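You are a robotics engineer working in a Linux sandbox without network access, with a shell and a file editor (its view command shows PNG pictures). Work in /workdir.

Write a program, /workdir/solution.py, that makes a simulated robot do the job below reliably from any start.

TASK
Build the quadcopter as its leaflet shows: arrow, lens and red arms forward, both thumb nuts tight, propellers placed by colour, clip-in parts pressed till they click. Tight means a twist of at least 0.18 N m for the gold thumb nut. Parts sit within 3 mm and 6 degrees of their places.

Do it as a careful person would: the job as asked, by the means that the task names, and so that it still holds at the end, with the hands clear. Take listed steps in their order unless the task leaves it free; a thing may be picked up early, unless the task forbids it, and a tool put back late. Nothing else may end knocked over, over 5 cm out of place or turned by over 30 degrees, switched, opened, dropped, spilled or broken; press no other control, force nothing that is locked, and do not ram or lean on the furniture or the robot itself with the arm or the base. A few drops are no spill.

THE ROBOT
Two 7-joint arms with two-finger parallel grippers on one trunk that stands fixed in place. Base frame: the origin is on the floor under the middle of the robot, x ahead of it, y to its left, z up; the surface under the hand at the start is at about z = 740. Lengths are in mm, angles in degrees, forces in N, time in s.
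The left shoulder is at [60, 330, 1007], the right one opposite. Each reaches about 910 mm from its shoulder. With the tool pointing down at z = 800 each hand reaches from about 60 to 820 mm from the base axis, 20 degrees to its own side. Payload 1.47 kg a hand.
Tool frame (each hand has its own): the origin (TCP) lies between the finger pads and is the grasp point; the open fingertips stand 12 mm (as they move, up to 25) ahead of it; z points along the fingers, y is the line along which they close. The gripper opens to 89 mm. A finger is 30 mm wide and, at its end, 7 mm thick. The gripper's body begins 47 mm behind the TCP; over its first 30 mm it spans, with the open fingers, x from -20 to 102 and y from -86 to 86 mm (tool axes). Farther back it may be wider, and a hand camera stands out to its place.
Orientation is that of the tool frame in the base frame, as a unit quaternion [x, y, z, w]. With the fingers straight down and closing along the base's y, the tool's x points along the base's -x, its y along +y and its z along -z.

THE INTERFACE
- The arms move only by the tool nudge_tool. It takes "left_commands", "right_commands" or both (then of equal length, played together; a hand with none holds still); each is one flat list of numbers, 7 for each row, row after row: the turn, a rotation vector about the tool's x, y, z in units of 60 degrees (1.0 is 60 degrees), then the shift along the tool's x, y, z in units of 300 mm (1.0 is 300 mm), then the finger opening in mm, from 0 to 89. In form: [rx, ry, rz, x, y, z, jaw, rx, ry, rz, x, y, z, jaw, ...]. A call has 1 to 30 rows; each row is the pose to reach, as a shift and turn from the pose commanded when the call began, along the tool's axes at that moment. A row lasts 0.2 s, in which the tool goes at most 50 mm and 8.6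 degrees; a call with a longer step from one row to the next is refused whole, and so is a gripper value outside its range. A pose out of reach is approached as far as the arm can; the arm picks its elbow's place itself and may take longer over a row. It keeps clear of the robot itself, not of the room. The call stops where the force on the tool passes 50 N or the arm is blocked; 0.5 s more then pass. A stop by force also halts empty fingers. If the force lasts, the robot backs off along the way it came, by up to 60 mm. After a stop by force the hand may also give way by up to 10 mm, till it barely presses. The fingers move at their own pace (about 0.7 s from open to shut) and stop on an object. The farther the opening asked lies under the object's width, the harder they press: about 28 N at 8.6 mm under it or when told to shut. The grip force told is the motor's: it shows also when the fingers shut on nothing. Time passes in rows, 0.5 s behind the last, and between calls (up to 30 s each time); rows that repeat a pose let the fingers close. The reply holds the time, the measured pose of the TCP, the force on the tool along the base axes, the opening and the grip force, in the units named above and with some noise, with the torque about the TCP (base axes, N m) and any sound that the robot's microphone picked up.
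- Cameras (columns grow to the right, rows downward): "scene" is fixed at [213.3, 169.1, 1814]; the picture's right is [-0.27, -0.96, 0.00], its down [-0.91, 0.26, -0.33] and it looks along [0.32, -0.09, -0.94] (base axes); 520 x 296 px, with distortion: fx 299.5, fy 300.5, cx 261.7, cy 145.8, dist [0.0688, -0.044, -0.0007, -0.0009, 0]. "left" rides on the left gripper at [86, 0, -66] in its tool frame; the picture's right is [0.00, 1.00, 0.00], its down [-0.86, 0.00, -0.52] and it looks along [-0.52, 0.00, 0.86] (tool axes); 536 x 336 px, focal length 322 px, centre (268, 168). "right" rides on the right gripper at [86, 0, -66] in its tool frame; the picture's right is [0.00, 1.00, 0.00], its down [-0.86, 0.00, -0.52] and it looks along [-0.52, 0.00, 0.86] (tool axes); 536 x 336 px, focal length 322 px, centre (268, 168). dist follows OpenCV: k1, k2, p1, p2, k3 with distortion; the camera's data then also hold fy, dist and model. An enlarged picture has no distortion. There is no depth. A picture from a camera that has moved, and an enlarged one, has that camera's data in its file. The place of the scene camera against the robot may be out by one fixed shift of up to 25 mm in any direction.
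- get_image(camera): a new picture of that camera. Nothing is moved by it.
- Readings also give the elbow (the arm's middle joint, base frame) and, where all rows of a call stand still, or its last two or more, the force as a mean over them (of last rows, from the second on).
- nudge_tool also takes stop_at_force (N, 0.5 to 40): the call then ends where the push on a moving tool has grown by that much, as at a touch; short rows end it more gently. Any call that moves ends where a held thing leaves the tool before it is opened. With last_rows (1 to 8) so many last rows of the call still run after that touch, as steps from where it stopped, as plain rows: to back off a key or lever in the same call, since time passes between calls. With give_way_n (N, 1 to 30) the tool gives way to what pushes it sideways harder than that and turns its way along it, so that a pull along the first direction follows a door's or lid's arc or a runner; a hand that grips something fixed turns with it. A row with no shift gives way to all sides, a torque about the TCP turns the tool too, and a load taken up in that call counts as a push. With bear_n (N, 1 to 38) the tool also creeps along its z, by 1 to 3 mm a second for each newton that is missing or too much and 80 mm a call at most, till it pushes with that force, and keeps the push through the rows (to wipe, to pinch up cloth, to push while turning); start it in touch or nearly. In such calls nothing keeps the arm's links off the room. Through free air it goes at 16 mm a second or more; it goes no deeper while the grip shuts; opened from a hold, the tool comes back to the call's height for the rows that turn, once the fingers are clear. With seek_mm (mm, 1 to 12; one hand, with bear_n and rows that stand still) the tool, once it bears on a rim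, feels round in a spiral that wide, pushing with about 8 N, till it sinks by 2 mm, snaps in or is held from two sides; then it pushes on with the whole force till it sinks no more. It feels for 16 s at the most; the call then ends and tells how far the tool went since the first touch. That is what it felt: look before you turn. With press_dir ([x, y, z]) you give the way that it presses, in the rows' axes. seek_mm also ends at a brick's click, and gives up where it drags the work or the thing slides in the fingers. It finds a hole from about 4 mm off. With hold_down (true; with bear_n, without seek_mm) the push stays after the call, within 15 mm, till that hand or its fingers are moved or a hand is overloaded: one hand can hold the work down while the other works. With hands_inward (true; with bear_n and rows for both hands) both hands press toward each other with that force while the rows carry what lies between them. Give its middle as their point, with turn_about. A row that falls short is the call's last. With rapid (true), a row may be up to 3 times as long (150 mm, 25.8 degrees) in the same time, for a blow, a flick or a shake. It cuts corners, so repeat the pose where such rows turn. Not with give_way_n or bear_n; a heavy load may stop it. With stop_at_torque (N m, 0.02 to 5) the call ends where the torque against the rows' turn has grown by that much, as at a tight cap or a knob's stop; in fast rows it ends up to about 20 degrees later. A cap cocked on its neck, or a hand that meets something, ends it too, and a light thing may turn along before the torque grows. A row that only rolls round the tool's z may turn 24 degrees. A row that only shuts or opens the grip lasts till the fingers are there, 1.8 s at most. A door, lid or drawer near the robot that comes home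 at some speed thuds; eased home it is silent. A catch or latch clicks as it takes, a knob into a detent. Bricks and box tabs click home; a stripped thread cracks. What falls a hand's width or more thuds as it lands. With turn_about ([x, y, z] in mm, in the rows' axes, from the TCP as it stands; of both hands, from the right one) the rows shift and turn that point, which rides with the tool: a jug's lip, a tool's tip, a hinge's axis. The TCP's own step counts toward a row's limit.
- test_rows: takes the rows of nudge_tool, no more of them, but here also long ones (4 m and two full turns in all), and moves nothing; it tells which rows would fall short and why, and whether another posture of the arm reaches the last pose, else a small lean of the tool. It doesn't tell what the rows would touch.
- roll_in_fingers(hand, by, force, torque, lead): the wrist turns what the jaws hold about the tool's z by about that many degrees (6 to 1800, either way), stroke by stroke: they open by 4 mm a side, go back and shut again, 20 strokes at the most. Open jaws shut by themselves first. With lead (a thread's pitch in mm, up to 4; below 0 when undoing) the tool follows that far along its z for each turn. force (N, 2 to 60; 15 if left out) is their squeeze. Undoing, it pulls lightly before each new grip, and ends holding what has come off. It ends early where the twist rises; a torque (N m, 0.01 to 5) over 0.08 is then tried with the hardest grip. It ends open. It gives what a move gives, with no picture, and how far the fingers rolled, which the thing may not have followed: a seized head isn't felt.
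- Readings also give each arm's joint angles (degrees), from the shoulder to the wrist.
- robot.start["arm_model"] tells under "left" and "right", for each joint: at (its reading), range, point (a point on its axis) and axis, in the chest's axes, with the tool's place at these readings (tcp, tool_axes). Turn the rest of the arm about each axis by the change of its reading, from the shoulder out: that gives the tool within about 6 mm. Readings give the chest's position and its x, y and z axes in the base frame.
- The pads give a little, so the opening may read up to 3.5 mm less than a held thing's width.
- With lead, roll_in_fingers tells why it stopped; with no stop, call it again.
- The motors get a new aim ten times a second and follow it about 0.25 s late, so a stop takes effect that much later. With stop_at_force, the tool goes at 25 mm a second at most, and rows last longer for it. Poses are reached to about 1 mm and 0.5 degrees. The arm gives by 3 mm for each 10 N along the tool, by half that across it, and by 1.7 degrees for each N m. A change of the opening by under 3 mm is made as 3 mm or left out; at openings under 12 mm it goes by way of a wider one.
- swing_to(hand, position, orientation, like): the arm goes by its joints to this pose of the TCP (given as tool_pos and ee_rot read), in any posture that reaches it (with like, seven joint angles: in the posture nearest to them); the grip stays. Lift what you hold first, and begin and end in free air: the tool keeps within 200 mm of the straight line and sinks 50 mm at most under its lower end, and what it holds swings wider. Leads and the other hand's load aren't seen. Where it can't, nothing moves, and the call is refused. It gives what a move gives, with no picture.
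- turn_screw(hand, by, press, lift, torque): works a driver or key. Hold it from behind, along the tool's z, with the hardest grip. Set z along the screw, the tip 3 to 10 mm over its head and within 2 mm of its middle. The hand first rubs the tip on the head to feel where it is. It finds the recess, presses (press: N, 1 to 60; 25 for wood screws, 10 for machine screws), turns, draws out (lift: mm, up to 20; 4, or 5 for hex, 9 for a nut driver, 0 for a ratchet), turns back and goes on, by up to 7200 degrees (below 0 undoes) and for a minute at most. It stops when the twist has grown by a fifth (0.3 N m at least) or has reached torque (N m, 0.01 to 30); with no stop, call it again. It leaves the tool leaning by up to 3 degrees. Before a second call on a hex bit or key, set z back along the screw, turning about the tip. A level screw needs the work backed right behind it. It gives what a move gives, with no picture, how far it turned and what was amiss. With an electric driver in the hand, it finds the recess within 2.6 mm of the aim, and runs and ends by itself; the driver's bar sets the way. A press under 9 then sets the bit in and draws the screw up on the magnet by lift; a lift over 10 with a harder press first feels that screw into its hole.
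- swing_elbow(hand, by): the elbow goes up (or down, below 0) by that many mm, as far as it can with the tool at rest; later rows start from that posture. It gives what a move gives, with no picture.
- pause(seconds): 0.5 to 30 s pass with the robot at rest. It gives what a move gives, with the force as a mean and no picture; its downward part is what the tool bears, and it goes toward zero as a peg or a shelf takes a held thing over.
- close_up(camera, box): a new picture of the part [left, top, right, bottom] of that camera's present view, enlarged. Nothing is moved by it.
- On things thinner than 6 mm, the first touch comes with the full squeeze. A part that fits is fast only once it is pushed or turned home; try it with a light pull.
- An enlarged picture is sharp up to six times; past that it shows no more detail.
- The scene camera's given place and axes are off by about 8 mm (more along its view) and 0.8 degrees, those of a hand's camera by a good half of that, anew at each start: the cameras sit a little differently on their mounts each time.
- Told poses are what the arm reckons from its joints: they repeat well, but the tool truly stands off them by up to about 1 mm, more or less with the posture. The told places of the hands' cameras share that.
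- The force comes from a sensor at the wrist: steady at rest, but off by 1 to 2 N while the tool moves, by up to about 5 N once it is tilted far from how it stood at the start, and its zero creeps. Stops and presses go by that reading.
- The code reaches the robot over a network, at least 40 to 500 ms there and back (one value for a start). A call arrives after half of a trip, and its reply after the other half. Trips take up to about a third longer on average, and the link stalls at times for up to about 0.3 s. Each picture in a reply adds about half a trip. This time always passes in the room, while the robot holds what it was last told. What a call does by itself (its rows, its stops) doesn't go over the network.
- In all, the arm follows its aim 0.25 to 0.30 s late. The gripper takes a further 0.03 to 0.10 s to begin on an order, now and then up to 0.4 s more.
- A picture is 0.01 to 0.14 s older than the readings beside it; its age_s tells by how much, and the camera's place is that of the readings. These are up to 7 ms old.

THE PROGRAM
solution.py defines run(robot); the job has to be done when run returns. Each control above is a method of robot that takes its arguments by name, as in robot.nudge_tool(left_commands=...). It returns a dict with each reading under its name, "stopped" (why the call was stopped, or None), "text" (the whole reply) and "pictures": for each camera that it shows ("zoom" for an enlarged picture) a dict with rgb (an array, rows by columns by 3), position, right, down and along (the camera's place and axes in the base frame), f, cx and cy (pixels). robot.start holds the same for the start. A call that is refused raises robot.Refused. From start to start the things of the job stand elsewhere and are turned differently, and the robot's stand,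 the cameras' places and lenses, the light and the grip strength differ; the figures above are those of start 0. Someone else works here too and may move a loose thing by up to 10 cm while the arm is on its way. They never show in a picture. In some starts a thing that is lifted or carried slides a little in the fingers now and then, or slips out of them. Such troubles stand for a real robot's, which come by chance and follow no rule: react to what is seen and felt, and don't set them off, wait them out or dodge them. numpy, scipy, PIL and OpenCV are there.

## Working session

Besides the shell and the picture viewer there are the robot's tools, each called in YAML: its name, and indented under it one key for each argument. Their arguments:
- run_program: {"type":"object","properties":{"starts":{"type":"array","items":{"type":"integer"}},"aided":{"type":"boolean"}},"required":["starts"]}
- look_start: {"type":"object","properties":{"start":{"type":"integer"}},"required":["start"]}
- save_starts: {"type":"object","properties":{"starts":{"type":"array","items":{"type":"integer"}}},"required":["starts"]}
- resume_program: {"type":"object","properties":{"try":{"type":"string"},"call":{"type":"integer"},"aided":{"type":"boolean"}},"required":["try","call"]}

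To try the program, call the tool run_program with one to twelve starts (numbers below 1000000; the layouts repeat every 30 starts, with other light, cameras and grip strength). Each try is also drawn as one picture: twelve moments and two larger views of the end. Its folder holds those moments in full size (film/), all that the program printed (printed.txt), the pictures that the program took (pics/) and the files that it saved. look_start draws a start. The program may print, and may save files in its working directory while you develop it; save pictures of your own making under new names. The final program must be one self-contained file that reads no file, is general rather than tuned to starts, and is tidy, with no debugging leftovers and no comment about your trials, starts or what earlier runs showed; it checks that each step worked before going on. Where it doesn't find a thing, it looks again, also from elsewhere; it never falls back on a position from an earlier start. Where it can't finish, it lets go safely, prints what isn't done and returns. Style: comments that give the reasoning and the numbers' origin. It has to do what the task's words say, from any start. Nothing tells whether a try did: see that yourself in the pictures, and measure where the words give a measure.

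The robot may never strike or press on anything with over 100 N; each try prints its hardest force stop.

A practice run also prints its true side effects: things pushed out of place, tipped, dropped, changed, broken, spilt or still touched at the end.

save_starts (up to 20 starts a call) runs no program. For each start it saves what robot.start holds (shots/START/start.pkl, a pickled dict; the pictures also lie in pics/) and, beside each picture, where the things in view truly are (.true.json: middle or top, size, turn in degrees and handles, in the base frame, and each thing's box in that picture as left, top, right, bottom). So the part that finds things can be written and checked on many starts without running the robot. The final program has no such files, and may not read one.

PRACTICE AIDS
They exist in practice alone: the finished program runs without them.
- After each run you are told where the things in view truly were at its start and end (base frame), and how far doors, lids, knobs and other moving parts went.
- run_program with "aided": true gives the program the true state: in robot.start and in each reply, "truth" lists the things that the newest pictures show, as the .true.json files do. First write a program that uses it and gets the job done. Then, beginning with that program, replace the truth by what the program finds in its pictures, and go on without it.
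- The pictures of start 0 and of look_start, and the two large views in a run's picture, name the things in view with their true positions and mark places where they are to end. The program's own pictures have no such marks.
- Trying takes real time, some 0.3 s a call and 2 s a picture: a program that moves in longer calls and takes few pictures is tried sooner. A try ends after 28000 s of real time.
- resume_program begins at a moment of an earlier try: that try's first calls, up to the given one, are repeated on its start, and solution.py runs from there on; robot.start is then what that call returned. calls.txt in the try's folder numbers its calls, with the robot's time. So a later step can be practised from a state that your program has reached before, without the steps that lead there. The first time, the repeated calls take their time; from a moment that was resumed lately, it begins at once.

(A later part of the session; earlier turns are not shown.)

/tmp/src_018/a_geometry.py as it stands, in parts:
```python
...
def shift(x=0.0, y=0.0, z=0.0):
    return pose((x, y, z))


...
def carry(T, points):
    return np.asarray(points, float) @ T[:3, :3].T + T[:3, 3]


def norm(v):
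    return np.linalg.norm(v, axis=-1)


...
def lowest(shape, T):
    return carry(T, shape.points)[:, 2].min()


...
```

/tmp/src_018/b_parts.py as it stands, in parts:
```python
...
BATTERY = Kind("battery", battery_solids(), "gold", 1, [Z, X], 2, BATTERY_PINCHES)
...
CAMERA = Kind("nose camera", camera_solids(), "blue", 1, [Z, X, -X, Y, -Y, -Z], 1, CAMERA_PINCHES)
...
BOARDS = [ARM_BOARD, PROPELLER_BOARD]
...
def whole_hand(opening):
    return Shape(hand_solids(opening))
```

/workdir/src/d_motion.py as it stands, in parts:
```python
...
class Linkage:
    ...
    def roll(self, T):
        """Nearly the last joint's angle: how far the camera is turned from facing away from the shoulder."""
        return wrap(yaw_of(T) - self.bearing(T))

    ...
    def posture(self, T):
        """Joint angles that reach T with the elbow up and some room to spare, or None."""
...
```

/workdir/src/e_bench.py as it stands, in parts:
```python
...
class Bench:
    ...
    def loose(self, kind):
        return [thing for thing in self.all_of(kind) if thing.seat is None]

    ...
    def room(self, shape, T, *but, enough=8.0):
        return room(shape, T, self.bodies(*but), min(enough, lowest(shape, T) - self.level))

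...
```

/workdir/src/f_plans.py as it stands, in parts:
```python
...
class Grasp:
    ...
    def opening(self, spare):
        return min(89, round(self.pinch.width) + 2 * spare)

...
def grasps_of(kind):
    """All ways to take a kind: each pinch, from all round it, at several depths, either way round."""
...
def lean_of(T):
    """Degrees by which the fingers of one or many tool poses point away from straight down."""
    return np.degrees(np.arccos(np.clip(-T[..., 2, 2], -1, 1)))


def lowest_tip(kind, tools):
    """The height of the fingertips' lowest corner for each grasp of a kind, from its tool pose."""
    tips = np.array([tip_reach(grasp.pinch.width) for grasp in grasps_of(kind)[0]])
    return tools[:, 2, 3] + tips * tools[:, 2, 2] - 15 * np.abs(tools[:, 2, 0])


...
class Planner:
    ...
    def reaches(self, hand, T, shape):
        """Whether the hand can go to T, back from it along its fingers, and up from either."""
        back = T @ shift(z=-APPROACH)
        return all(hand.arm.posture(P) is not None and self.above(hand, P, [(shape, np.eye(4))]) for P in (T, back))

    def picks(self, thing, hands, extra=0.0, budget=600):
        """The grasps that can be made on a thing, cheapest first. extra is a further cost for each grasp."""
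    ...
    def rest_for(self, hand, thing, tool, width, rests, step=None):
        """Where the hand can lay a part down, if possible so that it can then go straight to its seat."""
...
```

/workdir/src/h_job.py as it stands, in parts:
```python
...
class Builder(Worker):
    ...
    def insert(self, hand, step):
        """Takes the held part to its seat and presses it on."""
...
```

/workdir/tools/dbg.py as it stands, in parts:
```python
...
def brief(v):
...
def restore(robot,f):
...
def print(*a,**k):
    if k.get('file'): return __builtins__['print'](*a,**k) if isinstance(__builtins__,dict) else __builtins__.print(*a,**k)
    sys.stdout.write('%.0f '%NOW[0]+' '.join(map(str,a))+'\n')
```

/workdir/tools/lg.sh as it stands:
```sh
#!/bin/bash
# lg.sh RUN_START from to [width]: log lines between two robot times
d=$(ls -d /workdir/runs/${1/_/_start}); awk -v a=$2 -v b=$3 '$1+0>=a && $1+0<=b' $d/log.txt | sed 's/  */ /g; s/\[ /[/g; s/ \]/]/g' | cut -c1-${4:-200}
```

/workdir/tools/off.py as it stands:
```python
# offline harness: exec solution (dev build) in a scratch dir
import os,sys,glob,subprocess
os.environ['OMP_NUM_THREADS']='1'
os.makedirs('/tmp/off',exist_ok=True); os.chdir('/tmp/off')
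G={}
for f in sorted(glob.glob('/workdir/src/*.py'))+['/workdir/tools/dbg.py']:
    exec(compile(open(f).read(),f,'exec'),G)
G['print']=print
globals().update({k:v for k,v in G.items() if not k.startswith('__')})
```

run_program:
  starts: [106,102,125,138]
  aided: true

```text
start 106: the program ran to its end; ended at 1015 s after 396 calls; force stops 0; side effects: none; picture: runs/020_start106/film.png
truly, at the start (base frame, mm): quadcopter hub plate middle [576.0, -2.0, 764.0], turned -7.0 degrees; red motor arm middle [347.0, 196.0, 775.0], turned -164.0 degrees; red motor arm middle [547.0, 249.0, 779.0], turned 84.0 degrees; white motor arm middle [491.0, 255.0, 779.0], turned 84.0 degrees; white motor arm middle [603.0, 243.0, 779.0], turned 84.0 degrees; top plate middle [745.0, 288.0, 759.0], turned -166.0 degrees; orange push-on propeller middle [426.0, -278.0, 747.0], turned 25.0 degrees; green push-on propeller middle [607.0, -325.0, 761.0], turned 0.0 degrees; orange push-on propeller middle [657.0, -198.0, 747.0], turned 76.0 degrees; green push-on propeller middle [557.0, -325.0, 761.0], turned 0.0 degrees; flight controller middle [785.0, -322.0, 756.0], turned 5.0 degrees; gold thumb nut middle [727.0, -277.0, 759.0], turned 174.0 degrees; gold thumb nut middle [712.0, -385.0, 759.0], turned 90.0 degrees; clip-in battery middle [928.0, -336.0, 753.0], turned -16.0 degrees; nose camera middle [854.0, -323.0, 755.0], turned -147.0 degrees; gps mast middle [728.0, -463.0, 754.0], turned -113.0 degrees
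truly, at the end (base frame, mm): quadcopter hub plate middle [417.0, -19.0, 764.0], turned 0.0 degrees; red motor arm middle [487.0, 47.0, 771.0], turned 44.0 degrees; white motor arm middle [349.0, -91.0, 771.0], turned -134.0 degrees; white motor arm middle [487.0, -90.0, 771.0], turned -44.0 degrees; top plate middle [417.0, -22.0, 780.0], turned 180.0 degrees; orange push-on propeller middle [426.0, -278.0, 747.0], turned 25.0 degrees; green push-on propeller middle [607.0, -325.0, 761.0], turned 0.0 degrees; orange push-on propeller middle [657.0, -198.0, 747.0], turned 76.0 degrees; green push-on propeller middle [557.0, -325.0, 761.0], turned 0.0 degrees; clip-in battery middle [928.0, -336.0, 753.0], turned -16.0 degrees; nose camera middle [854.0, -323.0, 755.0], turned -147.0 degrees; motor parts board middle [617.0, 525.0, 752.0], turned -90.0 degrees
817 Trouble: the fingers can't get at the battery.
860 Trouble: the fingers can't get at the battery.
895 Trouble: the fingers can't get at the battery.
933 Trouble: the fingers can't get at the battery.
972 Trouble: the fingers can't get at the battery.
1009 Trouble: the fingers can't get at the battery.
1015 Not done: battery, GPS mast, nose camera, front right propeller, rear left propeller, front left propeller, rear right propeller.

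start 102: the program ran to its end; ended at 1413 s after 702 calls; force stops 0; side effects: none; picture: runs/020_start102/film.png
truly, at the start (base frame, mm): quadcopter hub plate middle [512.0, 114.0, 764.0], turned -83.0 degrees; red motor arm middle [581.0, 388.0, 779.0], turned 144.0 degrees; red motor arm middle [679.0, 402.0, 779.0], turned 98.0 degrees; white motor arm middle [512.0, 265.0, 766.0], turned -15.0 degrees; white motor arm middle [735.0, 409.0, 779.0], turned 98.0 degrees; top plate middle [892.0, 425.0, 758.0], turned 77.0 degrees; orange push-on propeller middle [401.0, -200.0, 748.0], turned 31.0 degrees; green push-on propeller middle [561.0, -258.0, 761.0], turned -10.0 degrees; orange push-on propeller middle [610.0, -266.0, 761.0], turned -10.0 degrees; green push-on propeller middle [512.0, -249.0, 761.0], turned -10.0 degrees; flight controller middle [700.0, 103.0, 748.0], turned -107.0 degrees; gold thumb nut middle [701.0, -205.0, 759.0], turned 141.0 degrees; gold thumb nut middle [666.0, -339.0, 759.0], turned -89.0 degrees; clip-in battery middle [836.0, -234.0, 753.0], turned -33.0 degrees; nose camera middle [659.0, -279.0, 763.0], turned -28.0 degrees; gps mast middle [933.0, -295.0, 762.0], turned -84.0 degrees
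truly, at the end (base frame, mm): quadcopter hub plate middle [417.0, 16.0, 764.0], turned -180.0 degrees; red motor arm middle [348.0, -52.0, 771.0], turned -134.0 degrees; red motor arm middle [486.0, -50.0, 771.0], turned -44.0 degrees; white motor arm middle [487.0, 86.0, 771.0], turned 42.0 degrees; white motor arm middle [349.0, 89.0, 771.0], turned 132.0 degrees; top plate middle [417.0, 19.0, 780.0], turned 0.0 degrees; orange push-on propeller middle [526.0, 121.0, 799.0], turned 45.0 degrees; green push-on propeller middle [523.0, -87.0, 799.0], turned -45.0 degrees; orange push-on propeller middle [312.0, -90.0, 799.0], turned -135.0 degrees; green push-on propeller middle [314.0, 127.0, 799.0], turned -47.0 degrees; flight controller middle [417.0, 18.0, 759.0], turned -180.0 degrees; gold thumb nut middle [416.0, 74.0, 787.0], turned 157.0 degrees; gold thumb nut middle [417.0, -38.0, 787.0], turned -132.0 degrees; clip-in battery middle [417.0, 18.0, 789.0], turned 0.0 degrees; nose camera middle [417.0, -77.0, 766.0], turned -180.0 degrees; gps mast middle [416.0, 105.0, 794.0], turned 87.0 degrees
940 Trouble: the battery isn't on its seat.
1413 The quadcopter is built.

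start 125: the program ran to its end; ended at 1440 s after 706 calls; force stops 0; side effects: none; picture: runs/020_start125/film.png
truly, at the start (base frame, mm): quadcopter hub plate middle [559.0, 141.0, 764.0], turned 1.0 degrees; red motor arm middle [352.0, 244.0, 766.0], turned 105.0 degrees; red motor arm middle [671.0, 425.0, 779.0], turned 81.0 degrees; white motor arm middle [615.0, 434.0, 779.0], turned 81.0 degrees; white motor arm middle [709.0, 349.0, 776.0], turned -97.0 degrees; top plate middle [893.0, 432.0, 757.0], turned -53.0 degrees; orange push-on propeller middle [423.0, -123.0, 747.0], turned -24.0 degrees; green push-on propeller middle [623.0, -255.0, 761.0], turned -8.0 degrees; orange push-on propeller middle [673.0, -262.0, 761.0], turned -8.0 degrees; green push-on propeller middle [561.0, -96.0, 747.0], turned -101.0 degrees; flight controller middle [723.0, 3.0, 748.0], turned 180.0 degrees; gold thumb nut middle [728.0, -234.0, 759.0], turned 175.0 degrees; gold thumb nut middle [719.0, -329.0, 759.0], turned 82.0 degrees; clip-in battery middle [713.0, -111.0, 753.0], turned 89.0 degrees; nose camera middle [702.0, 183.0, 755.0], turned 82.0 degrees; gps mast middle [569.0, -229.0, 770.0], turned 154.0 degrees
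truly, at the end (base frame, mm): quadcopter hub plate middle [401.0, 104.0, 764.0], turned -1.0 degrees; red motor arm middle [471.0, 171.0, 771.0], turned 45.0 degrees; red motor arm middle [332.0, 171.0, 771.0], turned 135.0 degrees; white motor arm middle [332.0, 32.0, 771.0], turned -134.0 degrees; white motor arm middle [470.0, 33.0, 771.0], turned -45.0 degrees; top plate middle [400.0, 102.0, 780.0], turned 180.0 degrees; orange push-on propeller middle [423.0, -123.0, 747.0], turned -24.0 degrees; green push-on propeller middle [623.0, -255.0, 761.0], turned -8.0 degrees; orange push-on propeller middle [350.0, -319.0, 747.0], turned -90.0 degrees; green push-on propeller middle [561.0, -96.0, 747.0], turned -101.0 degrees; gold thumb nut middle [400.0, 46.0, 787.0], turned -136.0 degrees; gold thumb nut middle [401.0, 158.0, 787.0], turned 102.0 degrees; clip-in battery middle [400.0, 102.0, 789.0], turned 179.0 degrees; nose camera middle [401.0, 197.0, 766.0], turned -1.0 degrees; gps mast middle [400.0, 15.0, 794.0], turned -60.0 degrees; blue speed controller middle [497.0, -600.0, 748.0], turned -6.0 degrees
truly, parts that move: spares box inner wall turns from 90 (shut) to 0 (open) degrees: -0 at the start, -0 to -0 on the way, -0 at the end
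161 Trouble: the left arm was stopped on its way.
165 Trouble: the flight controller slipped out of the fingers.
1144 Trouble: the right hand didn't get where it was sent.
1201 Trouble: the right hand didn't get where it was sent.
1257 Trouble: the right hand didn't get where it was sent.
1311 Trouble: the fingers didn't close on the orange propeller as they should.
1356 Trouble: the right hand didn't get where it was sent.
1425 Trouble: the right hand didn't get where it was sent.
1440 Not done: front right propeller, rear left propeller, front left propeller, rear right propeller.

start 138: the program ran to its end; ended at 1196 s after 553 calls; force stops 0; side effects: none; picture: runs/020_start138/film.png
truly, at the start (base frame, mm): quadcopter hub plate middle [485.0, 3.0, 764.0], turned 64.0 degrees; red motor arm middle [428.0, 200.0, 766.0], turned -103.0 degrees; red motor arm middle [677.0, 293.0, 779.0], turned 90.0 degrees; white motor arm middle [558.0, 306.0, 779.0], turned 120.0 degrees; white motor arm middle [733.0, 293.0, 779.0], turned 90.0 degrees; top plate middle [888.0, 350.0, 757.0], turned -10.0 degrees; orange push-on propeller middle [427.0, -285.0, 748.0], turned -71.0 degrees; green push-on propeller middle [581.0, -325.0, 757.0], turned -166.0 degrees; orange push-on propeller middle [657.0, -325.0, 761.0], turned 0.0 degrees; green push-on propeller middle [502.0, -216.0, 747.0], turned -86.0 degrees; flight controller middle [637.0, -467.0, 748.0], turned -144.0 degrees; gold thumb nut middle [726.0, -291.0, 759.0], turned -132.0 degrees; gold thumb nut middle [729.0, -373.0, 759.0], turned 174.0 degrees; clip-in battery middle [724.0, -516.0, 753.0], turned 170.0 degrees; nose camera middle [863.0, -281.0, 755.0],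 turned 79.0 degrees; gps mast middle [886.0, -381.0, 762.0], turned -121.0 degrees
truly, at the end (base frame, mm): quadcopter hub plate middle [418.0, -38.0, 764.0], turned 16.0 degrees; red motor arm middle [466.0, 45.0, 771.0], turned 61.0 degrees; red motor arm middle [333.0, 9.0, 771.0], turned 151.0 degrees; white motor arm middle [371.0, -125.0, 771.0], turned -120.0 degrees; white motor arm middle [503.0, -88.0, 771.0], turned -30.0 degrees; top plate middle [418.0, -40.0, 780.0], turned 16.0 degrees; orange push-on propeller middle [427.0, -285.0, 748.0], turned -71.0 degrees; green push-on propeller middle [581.0, -325.0, 757.0], turned -166.0 degrees; orange push-on propeller middle [657.0, -325.0, 761.0], turned 0.0 degrees; green push-on propeller middle [502.0, -216.0, 747.0], turned -86.0 degrees; gold thumb nut middle [434.0, -94.0, 787.0], turned -70.0 degrees; gold thumb nut middle [404.0, 14.0, 787.0], turned -148.0 degrees; clip-in battery middle [418.0, -40.0, 789.0], turned 16.0 degrees; nose camera middle [863.0, -281.0, 755.0], turned 79.0 degrees; gps mast middle [442.0, -124.0, 794.0], turned 42.0 degrees; ball bearing middle [527.0, 570.0, 761.0], turned 90.0 degrees
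283 Trouble: the left arm was stopped on its way.
288 Trouble: the white arm slipped out of the fingers.
383 Trouble: the top plate has turned over between the fingers.
385 Trouble: the top plate slipped out of the fingers.
1027 Trouble: the fingers can't get at the nose camera.
1060 Trouble: the fingers can't get at the nose camera.
1093 Trouble: the fingers can't get at the nose camera.
1125 Trouble: the fingers can't get at the nose camera.
1158 Trouble: the fingers can't get at the nose camera.
1192 Trouble: the fingers can't get at the nose camera.
1196 Not done: nose camera, front right propeller, rear left propeller, front left propeller, rear right propeller.
```

```bash
cd /workdir; bash tools/lg.sh 020_106 790 820 200; bash tools/lg.sh 020_138 1000 1030 200; bash tools/lg.sh 020_125 1090 1145 230; ls runs/020_*/s1[01]* runs/020_start106/s08*
```

```text
 794 #293 roll_in_fingers fingers rolled: 209.0 | strokes: 4 | stopped: the twist at the wrist rose to the torque asked for F [-0.5 -0.4 0.4] open 36.9
 794 ROLL d[-0.3 -0.8 -0.3] r[-0.1 -0.5 10.5] [0.05, -0.06, 0.01] the twist at the wrist rose to the torque asked for [-0.7 1.7 0.9] 2159.0
 805 mount(battery) #299
 805 locate(battery@[928.3 -333.5 738.8] y-15 t5, right) #299
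 817 fit battery [71, 72] 0.74/436 d[0.4 -1.9 1.7] r[-4.2 -6. -2.3] ERR[0 1 0|-1|3]
 817 recognise battery ('0.74/436', '[928.3 -335.6 740.4] y-17 t3')
 817 relay(battery@[928.3 -335.6 740.4] y-17 t3, battery, [1]) -> None 
 817 handover(battery@[928.3 -335.6 740.4] y-17 t3, battery) -> None 
 817 relay(battery@[928.3 -335.6 740.4] y-17 t3, battery, [2]) -> None 
 817 TROUBLE the fingers can't get at the battery in mount 
 817 empty_hands() #303
 817 look_again() #303
1010 #441 nudge_tool heard: snap F [-4.3 -0.4 19.6] open 43.2
1010 PUSH 26.8:0 18.9:0 18.1:1 17.8:1 16.0:-0 -0.1:0 -0.2:3 -0.3:8 -0.4:10 -0.4:14 -0.5:16 -0.5:17 -1.6:20 CLICK [-3.9 -2.6 19.6]
1014 mount(nose camera) #444
1014 locate(nose camera@[867.9 -282.5 739.7] y79 t2, right) #444
1027 fit nose camera [105, 106] 0.92/259 d[0.8 -0.9 1.] r[-2.2 -0.8 -0.7] ERR[1 0 1|-1|1]
1027 recognise nose camera ('0.75/166', '[868.6 -281.6 769.9] y79 t179')
1027 relay -> None 
1027 handover -> None 
1027 relay -> None 
1027 TROUBLE the fingers can't get at the nose camera in mount 
1027 empty_hands() #452
1027 look_again() #452
1094 fit nose camera [113] 0.82/82 d[-0.2 0.6 0.1] r[1.1 0.4 -0.3] ERR[-1 -1 1|0|1]
1094 fit quad [113] 0.86/295 d[1.6 -0.9 -0.6] r[-0.1 -0. -0.4] ERR[-1 -1 0|0|0]
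1094 fit hub plate [113] 0.89/264 d[0.2 -0.1 -0.] r[-0.1 0. 0.1] ERR[-1 -1 0|0|0]
1102 PUSH 14.2:0 9.3:0 9.3:3 9.3:8 9.2:10 9.2:14 [-4.4 2.2 14.4]
1105 fit nose camera [114] 0.87/87 d[0.4 0.2 0.2] r[0.3 -0.7 0.3] ERR[0 0 1|-1|-1]
1105 fit quad [114] 0.82/286 d[-0.6 0. -0.7] r[-0.1 -0.1 -0.3] ERR[-2 -1 0|0|0]
1105 fit hub plate [114] 0.85/253 d[0.2 -0.1 -0.] r[-0.1 0. 0.1] ERR[-1 -1 0|0|0]
1114 #511 nudge_tool heard: snap F [-4.2 -0.5 15.2] open 26.0
1114 PUSH 14.3:0 2.1:1 1.9:4 1.8:6 1.7:9 1.4:13 0.7:15 CLICK [-4.5 -0.6 15.]
1120 mount(front right propeller) #515
1120 locate(orange propeller@[671.3 -262. 756.] y82 t1, right) #515
1130 fit orange propeller [115, 116] 0.96/621 d[-0.1 -0.8 -0.9] r[-2.2 0.6 -0.3] ERR[-1 0 1|0|1]
1130 recognise orange propeller ('0.96/621', '[672. -262.1 755.1] y82 t1')
1130 fit orange propeller [115, 116] 0.96/621 d[0. -0. 0.] r[-0.1 0. 0.] ERR[-1 0 1|0|1]
1130 fit orange propeller [115, 116] 0.86/554 d[-0.1 0. -0.2] r[-0.1 0.2 0.1] ERR[-1 0 -2|0|179]
1130 take(Pick(right w16 mid[0. 0. 7.3] lean1 inpart0 roll76 spare8 cost1.2), [2]) #520
1133 fit orange propeller [117] 0.99/297 d[-0. -0.1 -0.2] r[0.4 -0.1 -0.] ERR[-1 0 1|0|1]
1133 fit orange propeller [115, 116, 117] 0.97/918 d[0.1 0. 0.5] r[-0.4 -0. -0.] ERR[-1 0 2|0|1]
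1140 fit orange propeller [118] 0.87/176 d[-0.3 0.1 -0.1] r[0.1 -0.4 0.4] ERR[-1 0 1|0|1]
1140 insert(right, front right propeller) #528
1144 #530 nudge_tool right hand out of reach, approached as far as the arm can: row 2 (row 2: the arm is stretched; short by 18.0 mm and 0.0 degrees) F [0.3 0.6 -0.4] open 16.1
1144 TROUBLE the right hand didn't get where it was sent in insert 
1144 empty_hands() #530
runs/020_start102/s10_500.pkl
runs/020_start102/s11_536.pkl
runs/020_start106/s08_299.pkl
runs/020_start106/s08_317.pkl
runs/020_start106/s08_336.pkl
runs/020_start106/s08_354.pkl
runs/020_start106/s08_372.pkl
runs/020_start106/s08_391.pkl
runs/020_start125/s10_461.pkl
runs/020_start125/s11_515.pkl
runs/020_start125/s11_551.pkl
runs/020_start125/s11_586.pkl
runs/020_start125/s11_621.pkl
runs/020_start125/s11_647.pkl
runs/020_start125/s11_682.pkl
runs/020_start138/s10_444.pkl
runs/020_start138/s10_466.pkl
runs/020_start138/s10_486.pkl
runs/020_start138/s10_506.pkl
runs/020_start138/s10_526.pkl
runs/020_start138/s10_546.pkl
```

```bash
cd /workdir; grep -h -E "PUSH|ROLL" runs/020_*/log.txt | sed 's/  */ /g; s/\[ /[/g' | cut -c1-175 | awk 'NR%1==0' | head -90
```

```text
 182 PUSH 10.0:0 1.5:1 1.4:2 1.2:7 1.1:9 1.0:12 1.0:15 0.9:15 -0.1:18 CLICK [-5. 3.9 18.4]
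 221 PUSH 22.0:0 0.5:1 0.4:3 0.3:7 0.3:10 [-3. 2.9 9.8]
 260 PUSH 22.4:0 0.5:1 0.3:3 0.1:6 0.1:8 0.0:9 [-0.8 1. 9.4]
 298 PUSH 21.8:0 -0.0:1 -0.1:3 -0.1:7 -0.1:9 -0.1:13 [-3. 2.1 12.6]
 339 PUSH 22.4:0 16.2:-1 14.5:-0 0.8:1 0.5:3 0.4:6 0.4:11 [-2.5 2.4 10.7]
 416 PUSH 19.1:0 -0.0:1 -0.1:3 -0.2:7 -0.2:10 [-2.5 2.3 9.5]
 455 PUSH 16.1:0 6.0:-2 6.0:2 6.0:5 6.0:9 [-2.9 -2.9 9.2]
 538 ROLL d[-0.1 0.1 -2. ] r[0.6 0.7 160.1] [0.02, 0.02, 0.01] None [-0.8 -1. 0. ] 1060.0
 598 ROLL d[-1.1 0.2 0.8] r[-0.2 0.5 160.5] [-0.01, 0.0, 0.01] None [-0.7 -1.2 -0.2] 1960.0
 637 ROLL d[-1.1 -0.3 1.2] r[-0.1 -0. 104.5] [0.0, -0.02, 0.01] the twist at the wrist rose to the torque asked for [-0.7 -0.9 -0.5] 2262.0
 680 PUSH 16.1:0 10.3:0 10.3:2 6.5:-1 7.2:1 6.8:4 6.3:6 6.3:8 6.3:11 [-3. -2.5 10.6]
 767 ROLL d[-1.7 1.1 -2.3] r[0.6 0.8 160.5] [0.05, -0.17, 0.0] None [-0.3 0.4 0.2] 1060.0
 827 ROLL d[-1. 0.9 -0.1] r[-0.4 1.3 160.7] [0.03, -0.25, 0.0] None [-0.1 0.4 0.2] 1960.0
 862 ROLL d[-0.7 1.1 0.7] r[-0.9 0.2 8.7] [0.0, -0.23, 0.0] the twist at the wrist rose to the torque asked for [-0.6 0.2 0.2] 2223.0
 927 PUSH 16.8:0 6.9:1 7.1:4 6.9:6 6.7:8 6.6:10 6.5:13 5.3:13 4.0:13 2.1:12 1.7:14 1.7:17 1.7:20 1.7:22 1.6:25 1.6:27 1.7:30 0.7:30 0.1:30 -0.6:32 -0.8:34 -0.9:36 [-4.1 -1.4 3
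1007 PUSH 16.5:0 10.2:0 9.6:2 8.4:4 7.8:5 6.2:5 5.8:7 5.6:8 5.1:11 4.6:12 3.0:9 0.8:10 CLICK [-0.9 1. 9.6]
1098 PUSH 26.4:0 21.0:1 21.0:3 21.0:8 20.8:11 [-1.3 1.6 11.1]
1107 PUSH 26.7:0 20.5:1 20.5:3 20.5:8 20.4:13 [-0.9 1.4 13.1]
1120 PUSH 26.3:0 0.6:1 0.5:3 0.3:8 0.2:10 -0.0:15 -0.9:16 CLICK [-0.8 0.8 15.5]
1160 PUSH 13.9:0 9.4:0 9.4:3 9.3:7 9.2:9 9.1:12 [-3. -2.6 12.3]
1172 PUSH 14.3:0 1.6:0 1.4:4 1.3:6 1.2:8 1.1:12 0.0:13 CLICK [-4.8 -1.7 13.4]
1215 PUSH 14.6:0 8.0:-0 7.0:-0 0.9:1 0.7:5 0.4:7 0.3:9 0.2:12 -0.0:16 -0.9:16 CLICK [-3.5 -1.8 16.1]
1258 PUSH 14.8:0 10.7:0 10.7:2 10.0:6 10.0:8 9.8:9 9.0:10 8.9:13 [-1.5 0.4 12.9]
1270 PUSH 14.9:0 9.8:0 9.5:4 9.2:5 9.4:7 9.3:11 [-2.8 1.4 11.1]
1298 PUSH 14.5:0 9.8:0 9.8:3 6.0:-0 1.3:1 1.1:2 0.6:6 0.5:8 0.4:10 0.3:13 0.2:15 0.2:19 -0.1:20 -0.1:22 -0.1:26 -0.2:27 -0.2:30 -0.0:32 -0.1:34 -0.1:36 [-3.8 1.5 35.6]
1326 PUSH 34.7:0 1.7:1 1.5:5 1.2:6 1.1:7 1.0:9 1.0:12 0.9:14 -0.3:16 CLICK [-3. 2. 15.6]
1364 PUSH 14.5:0 1.0:1 0.8:3 0.6:5 0.4:7 0.3:10 0.3:12 0.2:13 -0.0:16 -0.7:16 CLICK [-2.7 -1.3 15.7]
1404 PUSH 14.7:0 7.9:-0 6.8:-0 0.6:1 0.6:3 0.1:5 0.0:7 0.0:9 -0.1:12 -0.1:14 -1.3:15 CLICK [-1.3 -2.7 15.2]
 151 PUSH 10.8:0 2.5:0 2.2:4 1.8:6 1.8:8 1.6:12 1.5:14 0.8:14 CLICK [-3.7 -2.6 13.9]
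 192 PUSH 22.1:0 0.0:1 0.0:3 -0.1:7 -0.1:8 -0.1:12 [-3.1 2.3 12.3]
 229 PUSH 22.2:0 0.2:1 0.2:3 0.1:8 0.1:9 [-1.6 1.3 9.2]
 270 PUSH 22.6:0 0.4:1 0.3:3 0.2:7 0.2:8 0.2:12 [-1.9 3.1 12.3]
 310 PUSH 22.2:0 0.4:1 0.3:3 0.2:7 0.1:8 0.2:9 [-0.8 1. 9.2]
 348 PUSH 19.8:0 0.2:1 0.1:2 -0.1:7 -0.1:9 [-2.4 2.8 9.2]
 391 PUSH 16.8:0 6.4:0 6.4:3 6.4:7 6.4:9 6.4:11 [-2.5 -2.8 11.3]
 480 ROLL d[-1.2 0.2 -2.4] r[0.6 0.8 160.4] [-0.05, 0.03, 0.0] None [-0.8 -0.1 3.1] 1060.0
 539 ROLL d[-1.2 0.3 -2. ] r[0.1 -0.2 -159.1] [-0.06, 0.01, 0.01] None [-0.7 0.1 4.7] 2000.0
 573 ROLL d[-0.4 0.2 -1.9] r[-0.4 -0.1 21.8] [-0.05, 0.01, -0.01] the twist at the wrist rose to the torque asked for [-0.5 -0.1 4.6] 2211.0
 616 PUSH 16.8:0 5.5:0 5.5:3 5.5:7 5.5:9 [-3.3 -2.5 9.1]
 699 ROLL d[0. -0.2 -2.6] r[0.1 -0.3 160.2] [0.01, 0.0, 0.0] None [0.2 0.9 0.2] 1060.0
 760 ROLL d[0.4 -1. -0.8] r[-0.4 -0.3 150.4] [0.05, -0.03, 0.0] None [-0.6 0.9 0.9] 1950.0
 794 ROLL d[-0.3 -0.8 -0.3] r[-0.1 -0.5 10.5] [0.05, -0.06, 0.01] the twist at the wrist rose to the torque asked for [-0.7 1.7 0.9] 2159.0
 224 PUSH 11.1:0 3.4:-0 2.3:-0 2.0:1 1.9:2 1.4:6 1.3:8 1.3:9 1.2:12 1.1:14 0.9:17 0.7:19 0.4:20 CLICK [-2.3 -4.3 20.3]
 264 PUSH 21.8:0 0.4:1 0.4:3 0.3:7 0.3:9 0.2:13 [-3.1 1. 12.9]
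 298 PUSH 22.0:0 0.9:1 0.7:3 0.5:6 0.5:11 [-2.5 2.8 10.6]
 338 PUSH 22.5:0 0.5:1 0.5:3 0.5:7 0.5:9 0.4:14 [-3.1 2.2 13.5]
 377 PUSH 22.0:0 -0.1:1 -0.1:3 -0.2:8 -0.2:10 [-2.5 2.6 9.7]
 450 PUSH 20.0:0 0.1:2 -0.1:3 -0.3:5 -0.4:10 [-2.2 1.5 10. ]
 490 PUSH 15.1:0 5.9:1 5.9:3 5.9:6 5.9:8 5.9:10 [-0.8 -2.1 9.8]
 575 ROLL d[-0.1 0.2 -1.6] r[-0.5 0.1 150.7] [0.09, 0.05, -0.01] None [-0.8 0. 0.2] 1050.0
 634 ROLL d[-0. -0.1 1. ] r[0.7 -1. 150.7] [0.08, 0.04, -0.01] None [0.2 0.2 -0.2] 1950.0
 669 ROLL d[0.5 0.6 1.7] r[0.9 -0.3 26.5] [0.08, 0.04, -0.01] the twist at the wrist rose to the torque asked for [0.9 0.7 -0.1] 2222.0
 713 PUSH 16.4:0 9.5:-0 9.4:2 6.4:0 5.3:0 5.3:3 5.3:7 5.3:8 5.3:12 [-2. -4.2 12. ]
 793 ROLL d[-0.3 0.8 -0.5] r[0.1 0.2 -169.4] [0.01, 0.02, 0.01] None [0. -0.1 0.6] 1090.0
 862 ROLL d[-0.7 0.8 0.6] r[-0. 1.3 -169.5] [0.0, -0.04, 0.01] None [-0.3 -0.3 0.7] 1990.0
 887 ROLL d[-1.4 -0.1 0.9] r[1. -0.9 115.3] [-0.02, -0.03, 0.0] the twist at the wrist rose to the torque asked for [-1.5 0.7 2. ] 2104.0
 931 PUSH 16.4:0 9.5:1 9.6:3 8.7:4 8.0:6 6.3:7 5.8:9 5.5:10 5.1:11 4.7:13 1.0:9 CLICK [-0.8 0. 9. ]
1002 PUSH 26.8:0 20.8:0 20.8:3 20.8:7 20.8:10 20.8:14 [-0.9 -1.5 13.8]
1012 PUSH 25.9:0 21.1:0 21.1:3 21.0:7 21.0:10 20.8:14 [-1.9 -3. 14.2]
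1028 PUSH 26.1:0 18.6:0 16.6:0 0.5:2 0.2:6 0.1:8 0.0:10 -0.1:14 -0.2:16 -1.0:19 CLICK [-0.5 -1.6 18.9]
1102 PUSH 14.2:0 9.3:0 9.3:3 9.3:8 9.2:10 9.2:14 [-4.4 2.2 14.4]
1114 PUSH 14.3:0 2.1:1 1.9:4 1.8:6 1.7:9 1.4:13 0.7:15 CLICK [-4.5 -0.6 15. ]
 139 PUSH 11.3:0 1.4:1 1.2:5 1.1:7 1.1:9 1.0:12 0.9:14 -0.0:16 CLICK [-4.5 -3.1 16.3]
 180 PUSH 21.6:0 -0.4:0 -0.4:3 -0.5:7 -0.5:8 -0.6:10 [-2.1 2.3 10. ]
 218 PUSH 22.0:0 -0.1:1 0.0:3 -0.1:6 -0.2:10 [-2.1 2.5 10.2]
 255 PUSH 21.3:0 0.4:0 0.3:3 0.3:6 0.3:8 0.3:12 [-2.2 3.2 11.6]
 340 PUSH 21.8:0 0.8:1 0.4:3 0.3:5 0.2:9 0.2:11 [-0.6 -1.7 10.7]
 437 PUSH 19.7:0 1.9:0 0.6:-0 -0.9:-0 -1.1:2 -1.3:6 -1.3:8 -1.3:10 [-2.2 1.9 9.9]
 477 PUSH 17.1:0 5.6:0 5.6:3 5.5:7 5.5:8 5.5:12 [-4.6 -3.6 12.4]
 563 ROLL d[0.3 0. -2. ] r[1. -0.1 161. ] [0.05, 0.04, 0.0] None [-0.6 2.4 -0.8] 1060.0
 622 ROLL d[0.5 0. -0.4] r[-0.9 -1.3 -168.4] [0.02, 0.07, -0.01] None [-2.2 2. -0.1] 1990.0
 657 ROLL d[-0.4 -0.4 0.2] r[-0.5 1. 39.3] [0.02, 0.06, -0.01] the twist at the wrist rose to the torque asked for [-0.3 2.6 -0.3] 2236.0
 699 PUSH 16.2:0 8.7:-0 7.6:0 5.1:1 5.1:3 5.1:7 5.0:8 5.0:12 [-3.4 -2.7 12.4]
 779 ROLL d[-0. 0.7 -3.2] r[1.2 -0.2 160.5] [-0.07, -0.04, 0.02] None [-0.1 0.1 0.9] 1060.0
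 840 ROLL d[-0.9 0.8 -1.9] r[1.1 0.5 160.7] [-0.1, -0.06, 0.02] None [-0.5 -0.1 0.6] 1960.0
 874 ROLL d[-1.1 1.1 -1.8] r[-0.2 1.1 -10.9] [-0.12, -0.06, 0.03] the twist at the wrist rose to the torque asked for [0.7 0. 0.1] 2171.0
 922 PUSH 16.6:0 10.9:0 10.6:3 9.1:4 8.0:6 6.7:5 6.3:6 6.0:8 5.0:11 4.8:12 4.7:15 0.9:10 CLICK [-1.3 -0.6 9.6]
1010 PUSH 26.8:0 18.9:0 18.1:1 17.8:1 16.0:-0 -0.1:0 -0.2:3 -0.3:8 -0.4:10 -0.4:14 -0.5:16 -0.5:17 -1.6:20 CLICK [-3.9 -2.6 19.6]
```

```bash
cd /workdir; cat > tools/o2.py <<'E'
import sys; sys.path.insert(0,'/workdir/tools')
from off import *
import collections
def why(b,thing,hand):
    pl,bench=b.planner,b.bench
    grasps,local,cost=grasps_of(thing.kind); C=collections.Counter(); tools=thing.T@local; lean=lean_of(tools); corner=lowest_tip(thing.kind,tools)
    for g,T,l,c in zip(grasps,tools,lean,corner):
        if l>=80 or c<bench.level+1.5: continue
        if hand.arm.posture(T) is None: continue
        key=(g.pinch.width,round(l/10)*10)
        if not g.fits: C[key,'fits']+=1; continue
        bad=[getattr(t,'kind',t) for t in bench.things if t is not thing and min(room(whole_hand(g.opening(3)),T@shift(z=-bk),[t.body]) for bk in (0,27))<1.2]
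        if bad: C[key,bad[0].name]+=1; continue
        if room(g.shut,T,bench.leaflets)<1.2: C[key,'leaflet']+=1; continue
        if min(lowest(g.shut,T),lowest(whole_hand(g.opening(3)),T))-bench.level<1.2: C[key,'bench']+=1; continue
        if not pl.reaches(hand,T,whole_hand(g.opening(3))): C[key,'reaches']+=1; continue
        C[key,'OK']+=1
    for k in sorted(C): print(k,C[k],end='; ')
    print()
if __name__=='__main__':
  for f,kind in (('020_start106/s08_317',BATTERY),('020_start138/s10_466',CAMERA)):
    b=restore(None,'/workdir/runs/%s.pkl'%f); t=b.bench.loose(kind)[0]; print(brief(t),[(x.kind.name,x.middle) for x in b.bench.things if x.kind in BOARDS],[(s.low,s.high) for s,_ in b.bench.leaflets])
    why(b,t,b.rig.right)
E
python3 tools/o2.py; python3 tools/vf.py 020_106 71 72 -s 1 -c 2; cp view/m.png view/a.png;  python3 tools/vf.py 020_138 105 106 -s 1 -c 2; python3 -c "
import cv2,numpy as np; cv2.imwrite('/workdir/view/m.png',np.vstack([cv2.imread('/workdir/view/a.png'),cv2.imread('/workdir/view/m.png')]))"
```

```text
battery@[ 928.3 -335.6  740.4] y-17 t3 [('arm board', array([569. , 246.2, 749.2])), ('propeller board', array([ 646.7, -324. ,  753.2]))] [(array([800.2, 494.3, 739.2]), array([1050.2,  737.5, 1019.2])), (array([799.7,  15.8, 739.2]), array([1049.7,  183.8, 1019.2])), (array([ 800.2, -234.5,  739.2]), array([1050.2,  191.5, 1019.2])), (array([ 800.6, -224.3,  739.2]), array([1050.6,  -20.8, 1019.2])), (array([ 761.3, -741.7,  739.2]), array([1011.3, -647.6, 1019.2]))]
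((67.6, 40), 'OK') 1; ((67.6, 40), 'propeller board') 1; ((67.6, 50), 'OK') 5; ((67.6, 50), 'propeller board') 5; ((67.6, 60), 'OK') 3; ((67.6, 60), 'leaflet') 4; ((67.6, 60), 'nose camera') 3; ((67.6, 60), 'propeller board') 10; ((67.6, 70), 'propeller board') 10; ((67.6, 80), 'propeller board') 8; 
nose camera@[ 868.9 -281.8  740.7] y78 t1 [('arm board', array([699.1, 293.6, 749.3])), ('propeller board', array([ 646.9, -324.5,  753.3]))] [(array([802.2, 492.8, 739.3]), array([1052.2,  739.2, 1019.3])), (array([800.4,  26.1, 739.3]), array([1050.4,  183.8, 1019.3])), (array([ 801.8, -235.6,  739.3]), array([1051.8,  192. , 1019.3])), (array([ 800.9, -225.1,  739.3]), array([1050.9,  -35.9, 1019.3])), (array([ 761.1, -728. ,  739.3]), array([1011.1, -647.1, 1019.3]))]
((25.7, 20), 'leaflet') 10; ((25.7, 30), 'leaflet') 10; ((25.7, 40), 'leaflet') 10; ((25.7, 50), 'leaflet') 10; ((25.7, 50), 'propeller board') 10; ((25.7, 60), 'leaflet') 5; ((25.7, 60), 'propeller board') 4; ((25.7, 70), 'leaflet') 4; ((25.7, 70), 'propeller board') 5; ((25.7, 80), 'propeller board') 10; 
```

View /workdir/runs/020_start106/film.png

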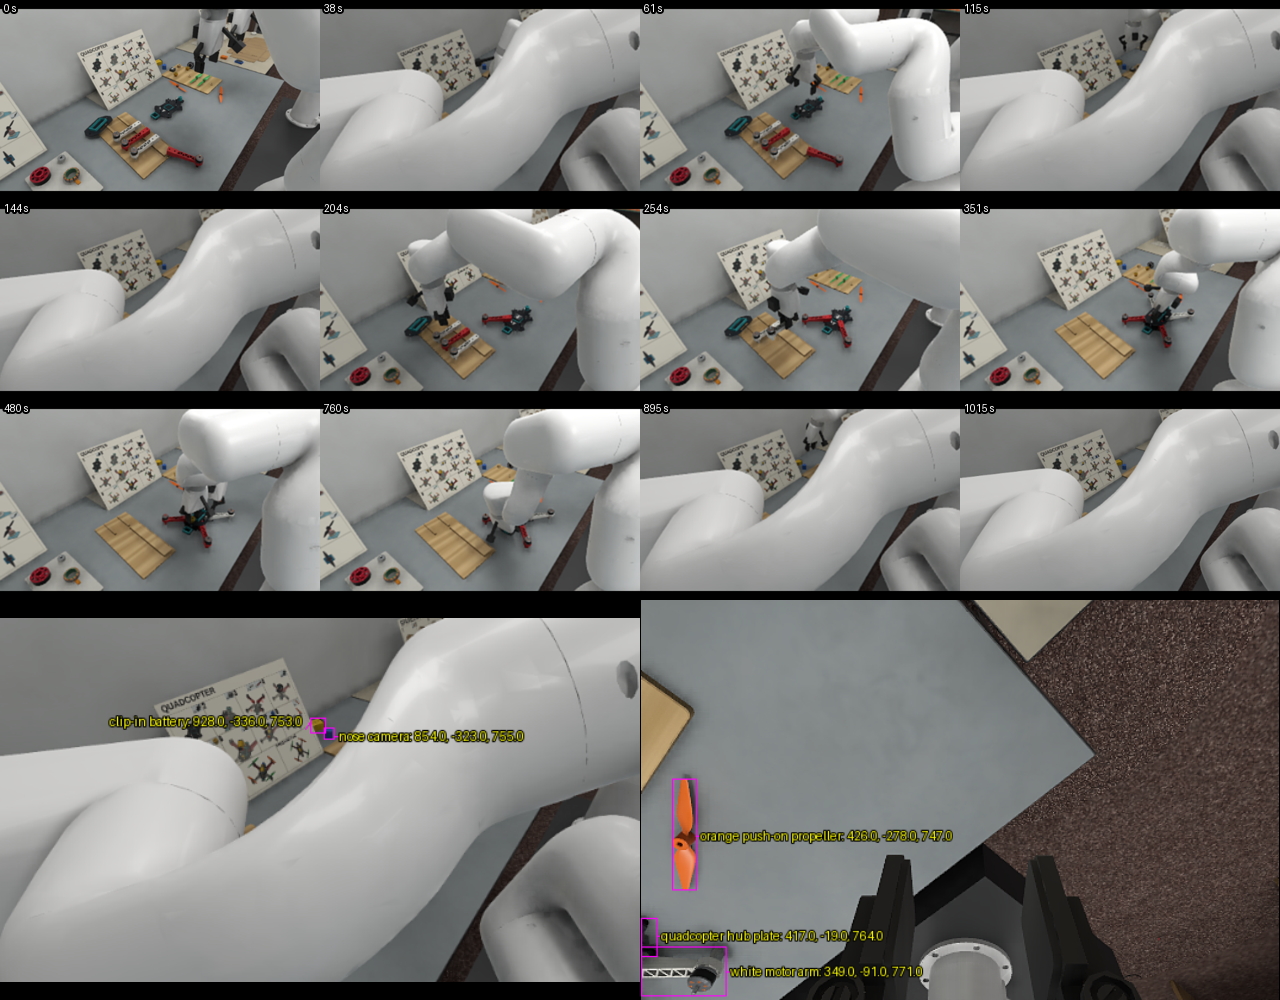

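```bash
cd /workdir; cat > /tmp/a.py <<'E'
import sys; sys.path.insert(0,'/workdir/tools')
from o2 import *
b=restore(None,'/workdir/runs/020_start106/s08_317.pkl'); t=b.bench.loose(BATTERY)[0]; pl=b.planner
for p in itertools.islice(pl.picks(t,b.rig.hands),6):
    print(brief(p),brief(pl.rest_for(p.hand,t,p.grasp.T,p.grasp.pinch.width,t.kind.rests)))
grasps,local,cost=grasps_of(BATTERY); h=b.rig.right
for g in grasps:
    T=t.T@g.T
    if g.pinch.width>60 and 35<lean_of(T)<65 and h.arm.posture(T) is not None and g.fits:
        o=whole_hand(g.opening(3))
        print('%.0f'%lean_of(T),'%.1f'%g.cost,'roll %.0f'%h.roll(T),'stretch %.0f'%norm(carry(T,(0,0,-250))-h.shoulder),[round(b.bench.room(o,T@shift(z=-k),t,enough=5),1) for k in (0,27)],[round(room(o,T@shift(z=-k),b.bench.leaflets),1) for k in (0,27)],pl.reaches(h,T,o))
E
python3 /tmp/a.py | head -50
```

```text
63 0.6 roll 157 stretch 657 [np.float64(-44.9), np.float64(-32.5)] [-0.9, -8.2] True
63 0.6 roll -23 stretch 657 [-2.0, -8.2] [-0.9, -8.2] True
63 0.6 roll 157 stretch 654 [np.float64(-43.3), np.float64(-30.9)] [-1.8, -9.1] True
63 0.6 roll -23 stretch 654 [-1.8, -9.1] [-1.8, -9.1] True
63 1.1 roll 157 stretch 651 [np.float64(-42.0), np.float64(-29.6)] [-2.6, -9.9] True
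63 1.1 roll -23 stretch 651 [-2.6, -9.9] [-2.6, -9.9] True
63 2.1 roll 157 stretch 649 [np.float64(-41.0), np.float64(-28.6)] [-3.2, -10.4] True
63 2.1 roll -23 stretch 649 [-3.2, -10.4] [-3.2, -10.4] True
63 3.1 roll 157 stretch 648 [np.float64(-40.3), np.float64(-27.9)] [-3.6, -10.9] True
63 3.1 roll -23 stretch 648 [-3.6, -10.9] [-3.6, -10.9] True
55 0.6 roll 158 stretch 668 [np.float64(-30.2), np.float64(-14.8)] [0.3, -6.5] True
55 0.6 roll -22 stretch 668 [0.3, -6.5] [0.3, -6.5] True
55 0.6 roll 158 stretch 666 [np.float64(-28.2), np.float64(-12.8)] [-0.6, -7.4] True
55 0.6 roll -22 stretch 666 [-0.6, -7.4] [-0.6, -7.4] True
55 1.1 roll 158 stretch 663 [np.float64(-26.6), np.float64(-11.2)] [-1.3, -8.1] True
55 1.1 roll -22 stretch 663 [-1.3, -8.1] [-1.3, -8.1] True
55 2.1 roll 158 stretch 661 [np.float64(-25.4), np.float64(-9.9)] [-1.9, -8.6] True
55 2.1 roll -22 stretch 661 [-1.9, -8.6] [-1.9, -8.6] True
55 3.1 roll 157 stretch 660 [np.float64(-24.5), np.float64(-9.1)] [-2.2, -9.0] True
55 3.1 roll -23 stretch 660 [-2.2, -9.0] [-2.2, -9.0] True
48 0.6 roll 158 stretch 686 [-14.9, -4.3] [1.8, -4.3] True
48 0.6 roll -22 stretch 686 [1.8, -4.3] [1.8, -4.3] True
48 0.6 roll 158 stretch 683 [np.float64(-12.6), -5.1] [1.0, -5.1] True
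48 0.6 roll -22 stretch 683 [1.0, -5.1] [1.0, -5.1] True
48 1.1 roll 158 stretch 681 [np.float64(-10.7), -5.8] [0.4, -5.8] True
48 1.1 roll -22 stretch 681 [0.4, -5.8] [0.4, -5.8] True
48 2.1 roll 158 stretch 679 [np.float64(-9.2), -6.3] [-0.1, -6.3] True
48 2.1 roll -22 stretch 679 [-0.1, -6.3] [-0.1, -6.3] True
48 3.1 roll 158 stretch 678 [np.float64(-8.2), -6.6] [-0.5, -6.6] True
48 3.1 roll -22 stretch 678 [-0.5, -6.6] [-0.5, -6.6] True
40 3.1 roll 159 stretch 701 [0.4, -3.7] [1.8, -3.7] True
40 3.1 roll -21 stretch 701 [1.8, -3.7] [1.8, -3.7] True
```

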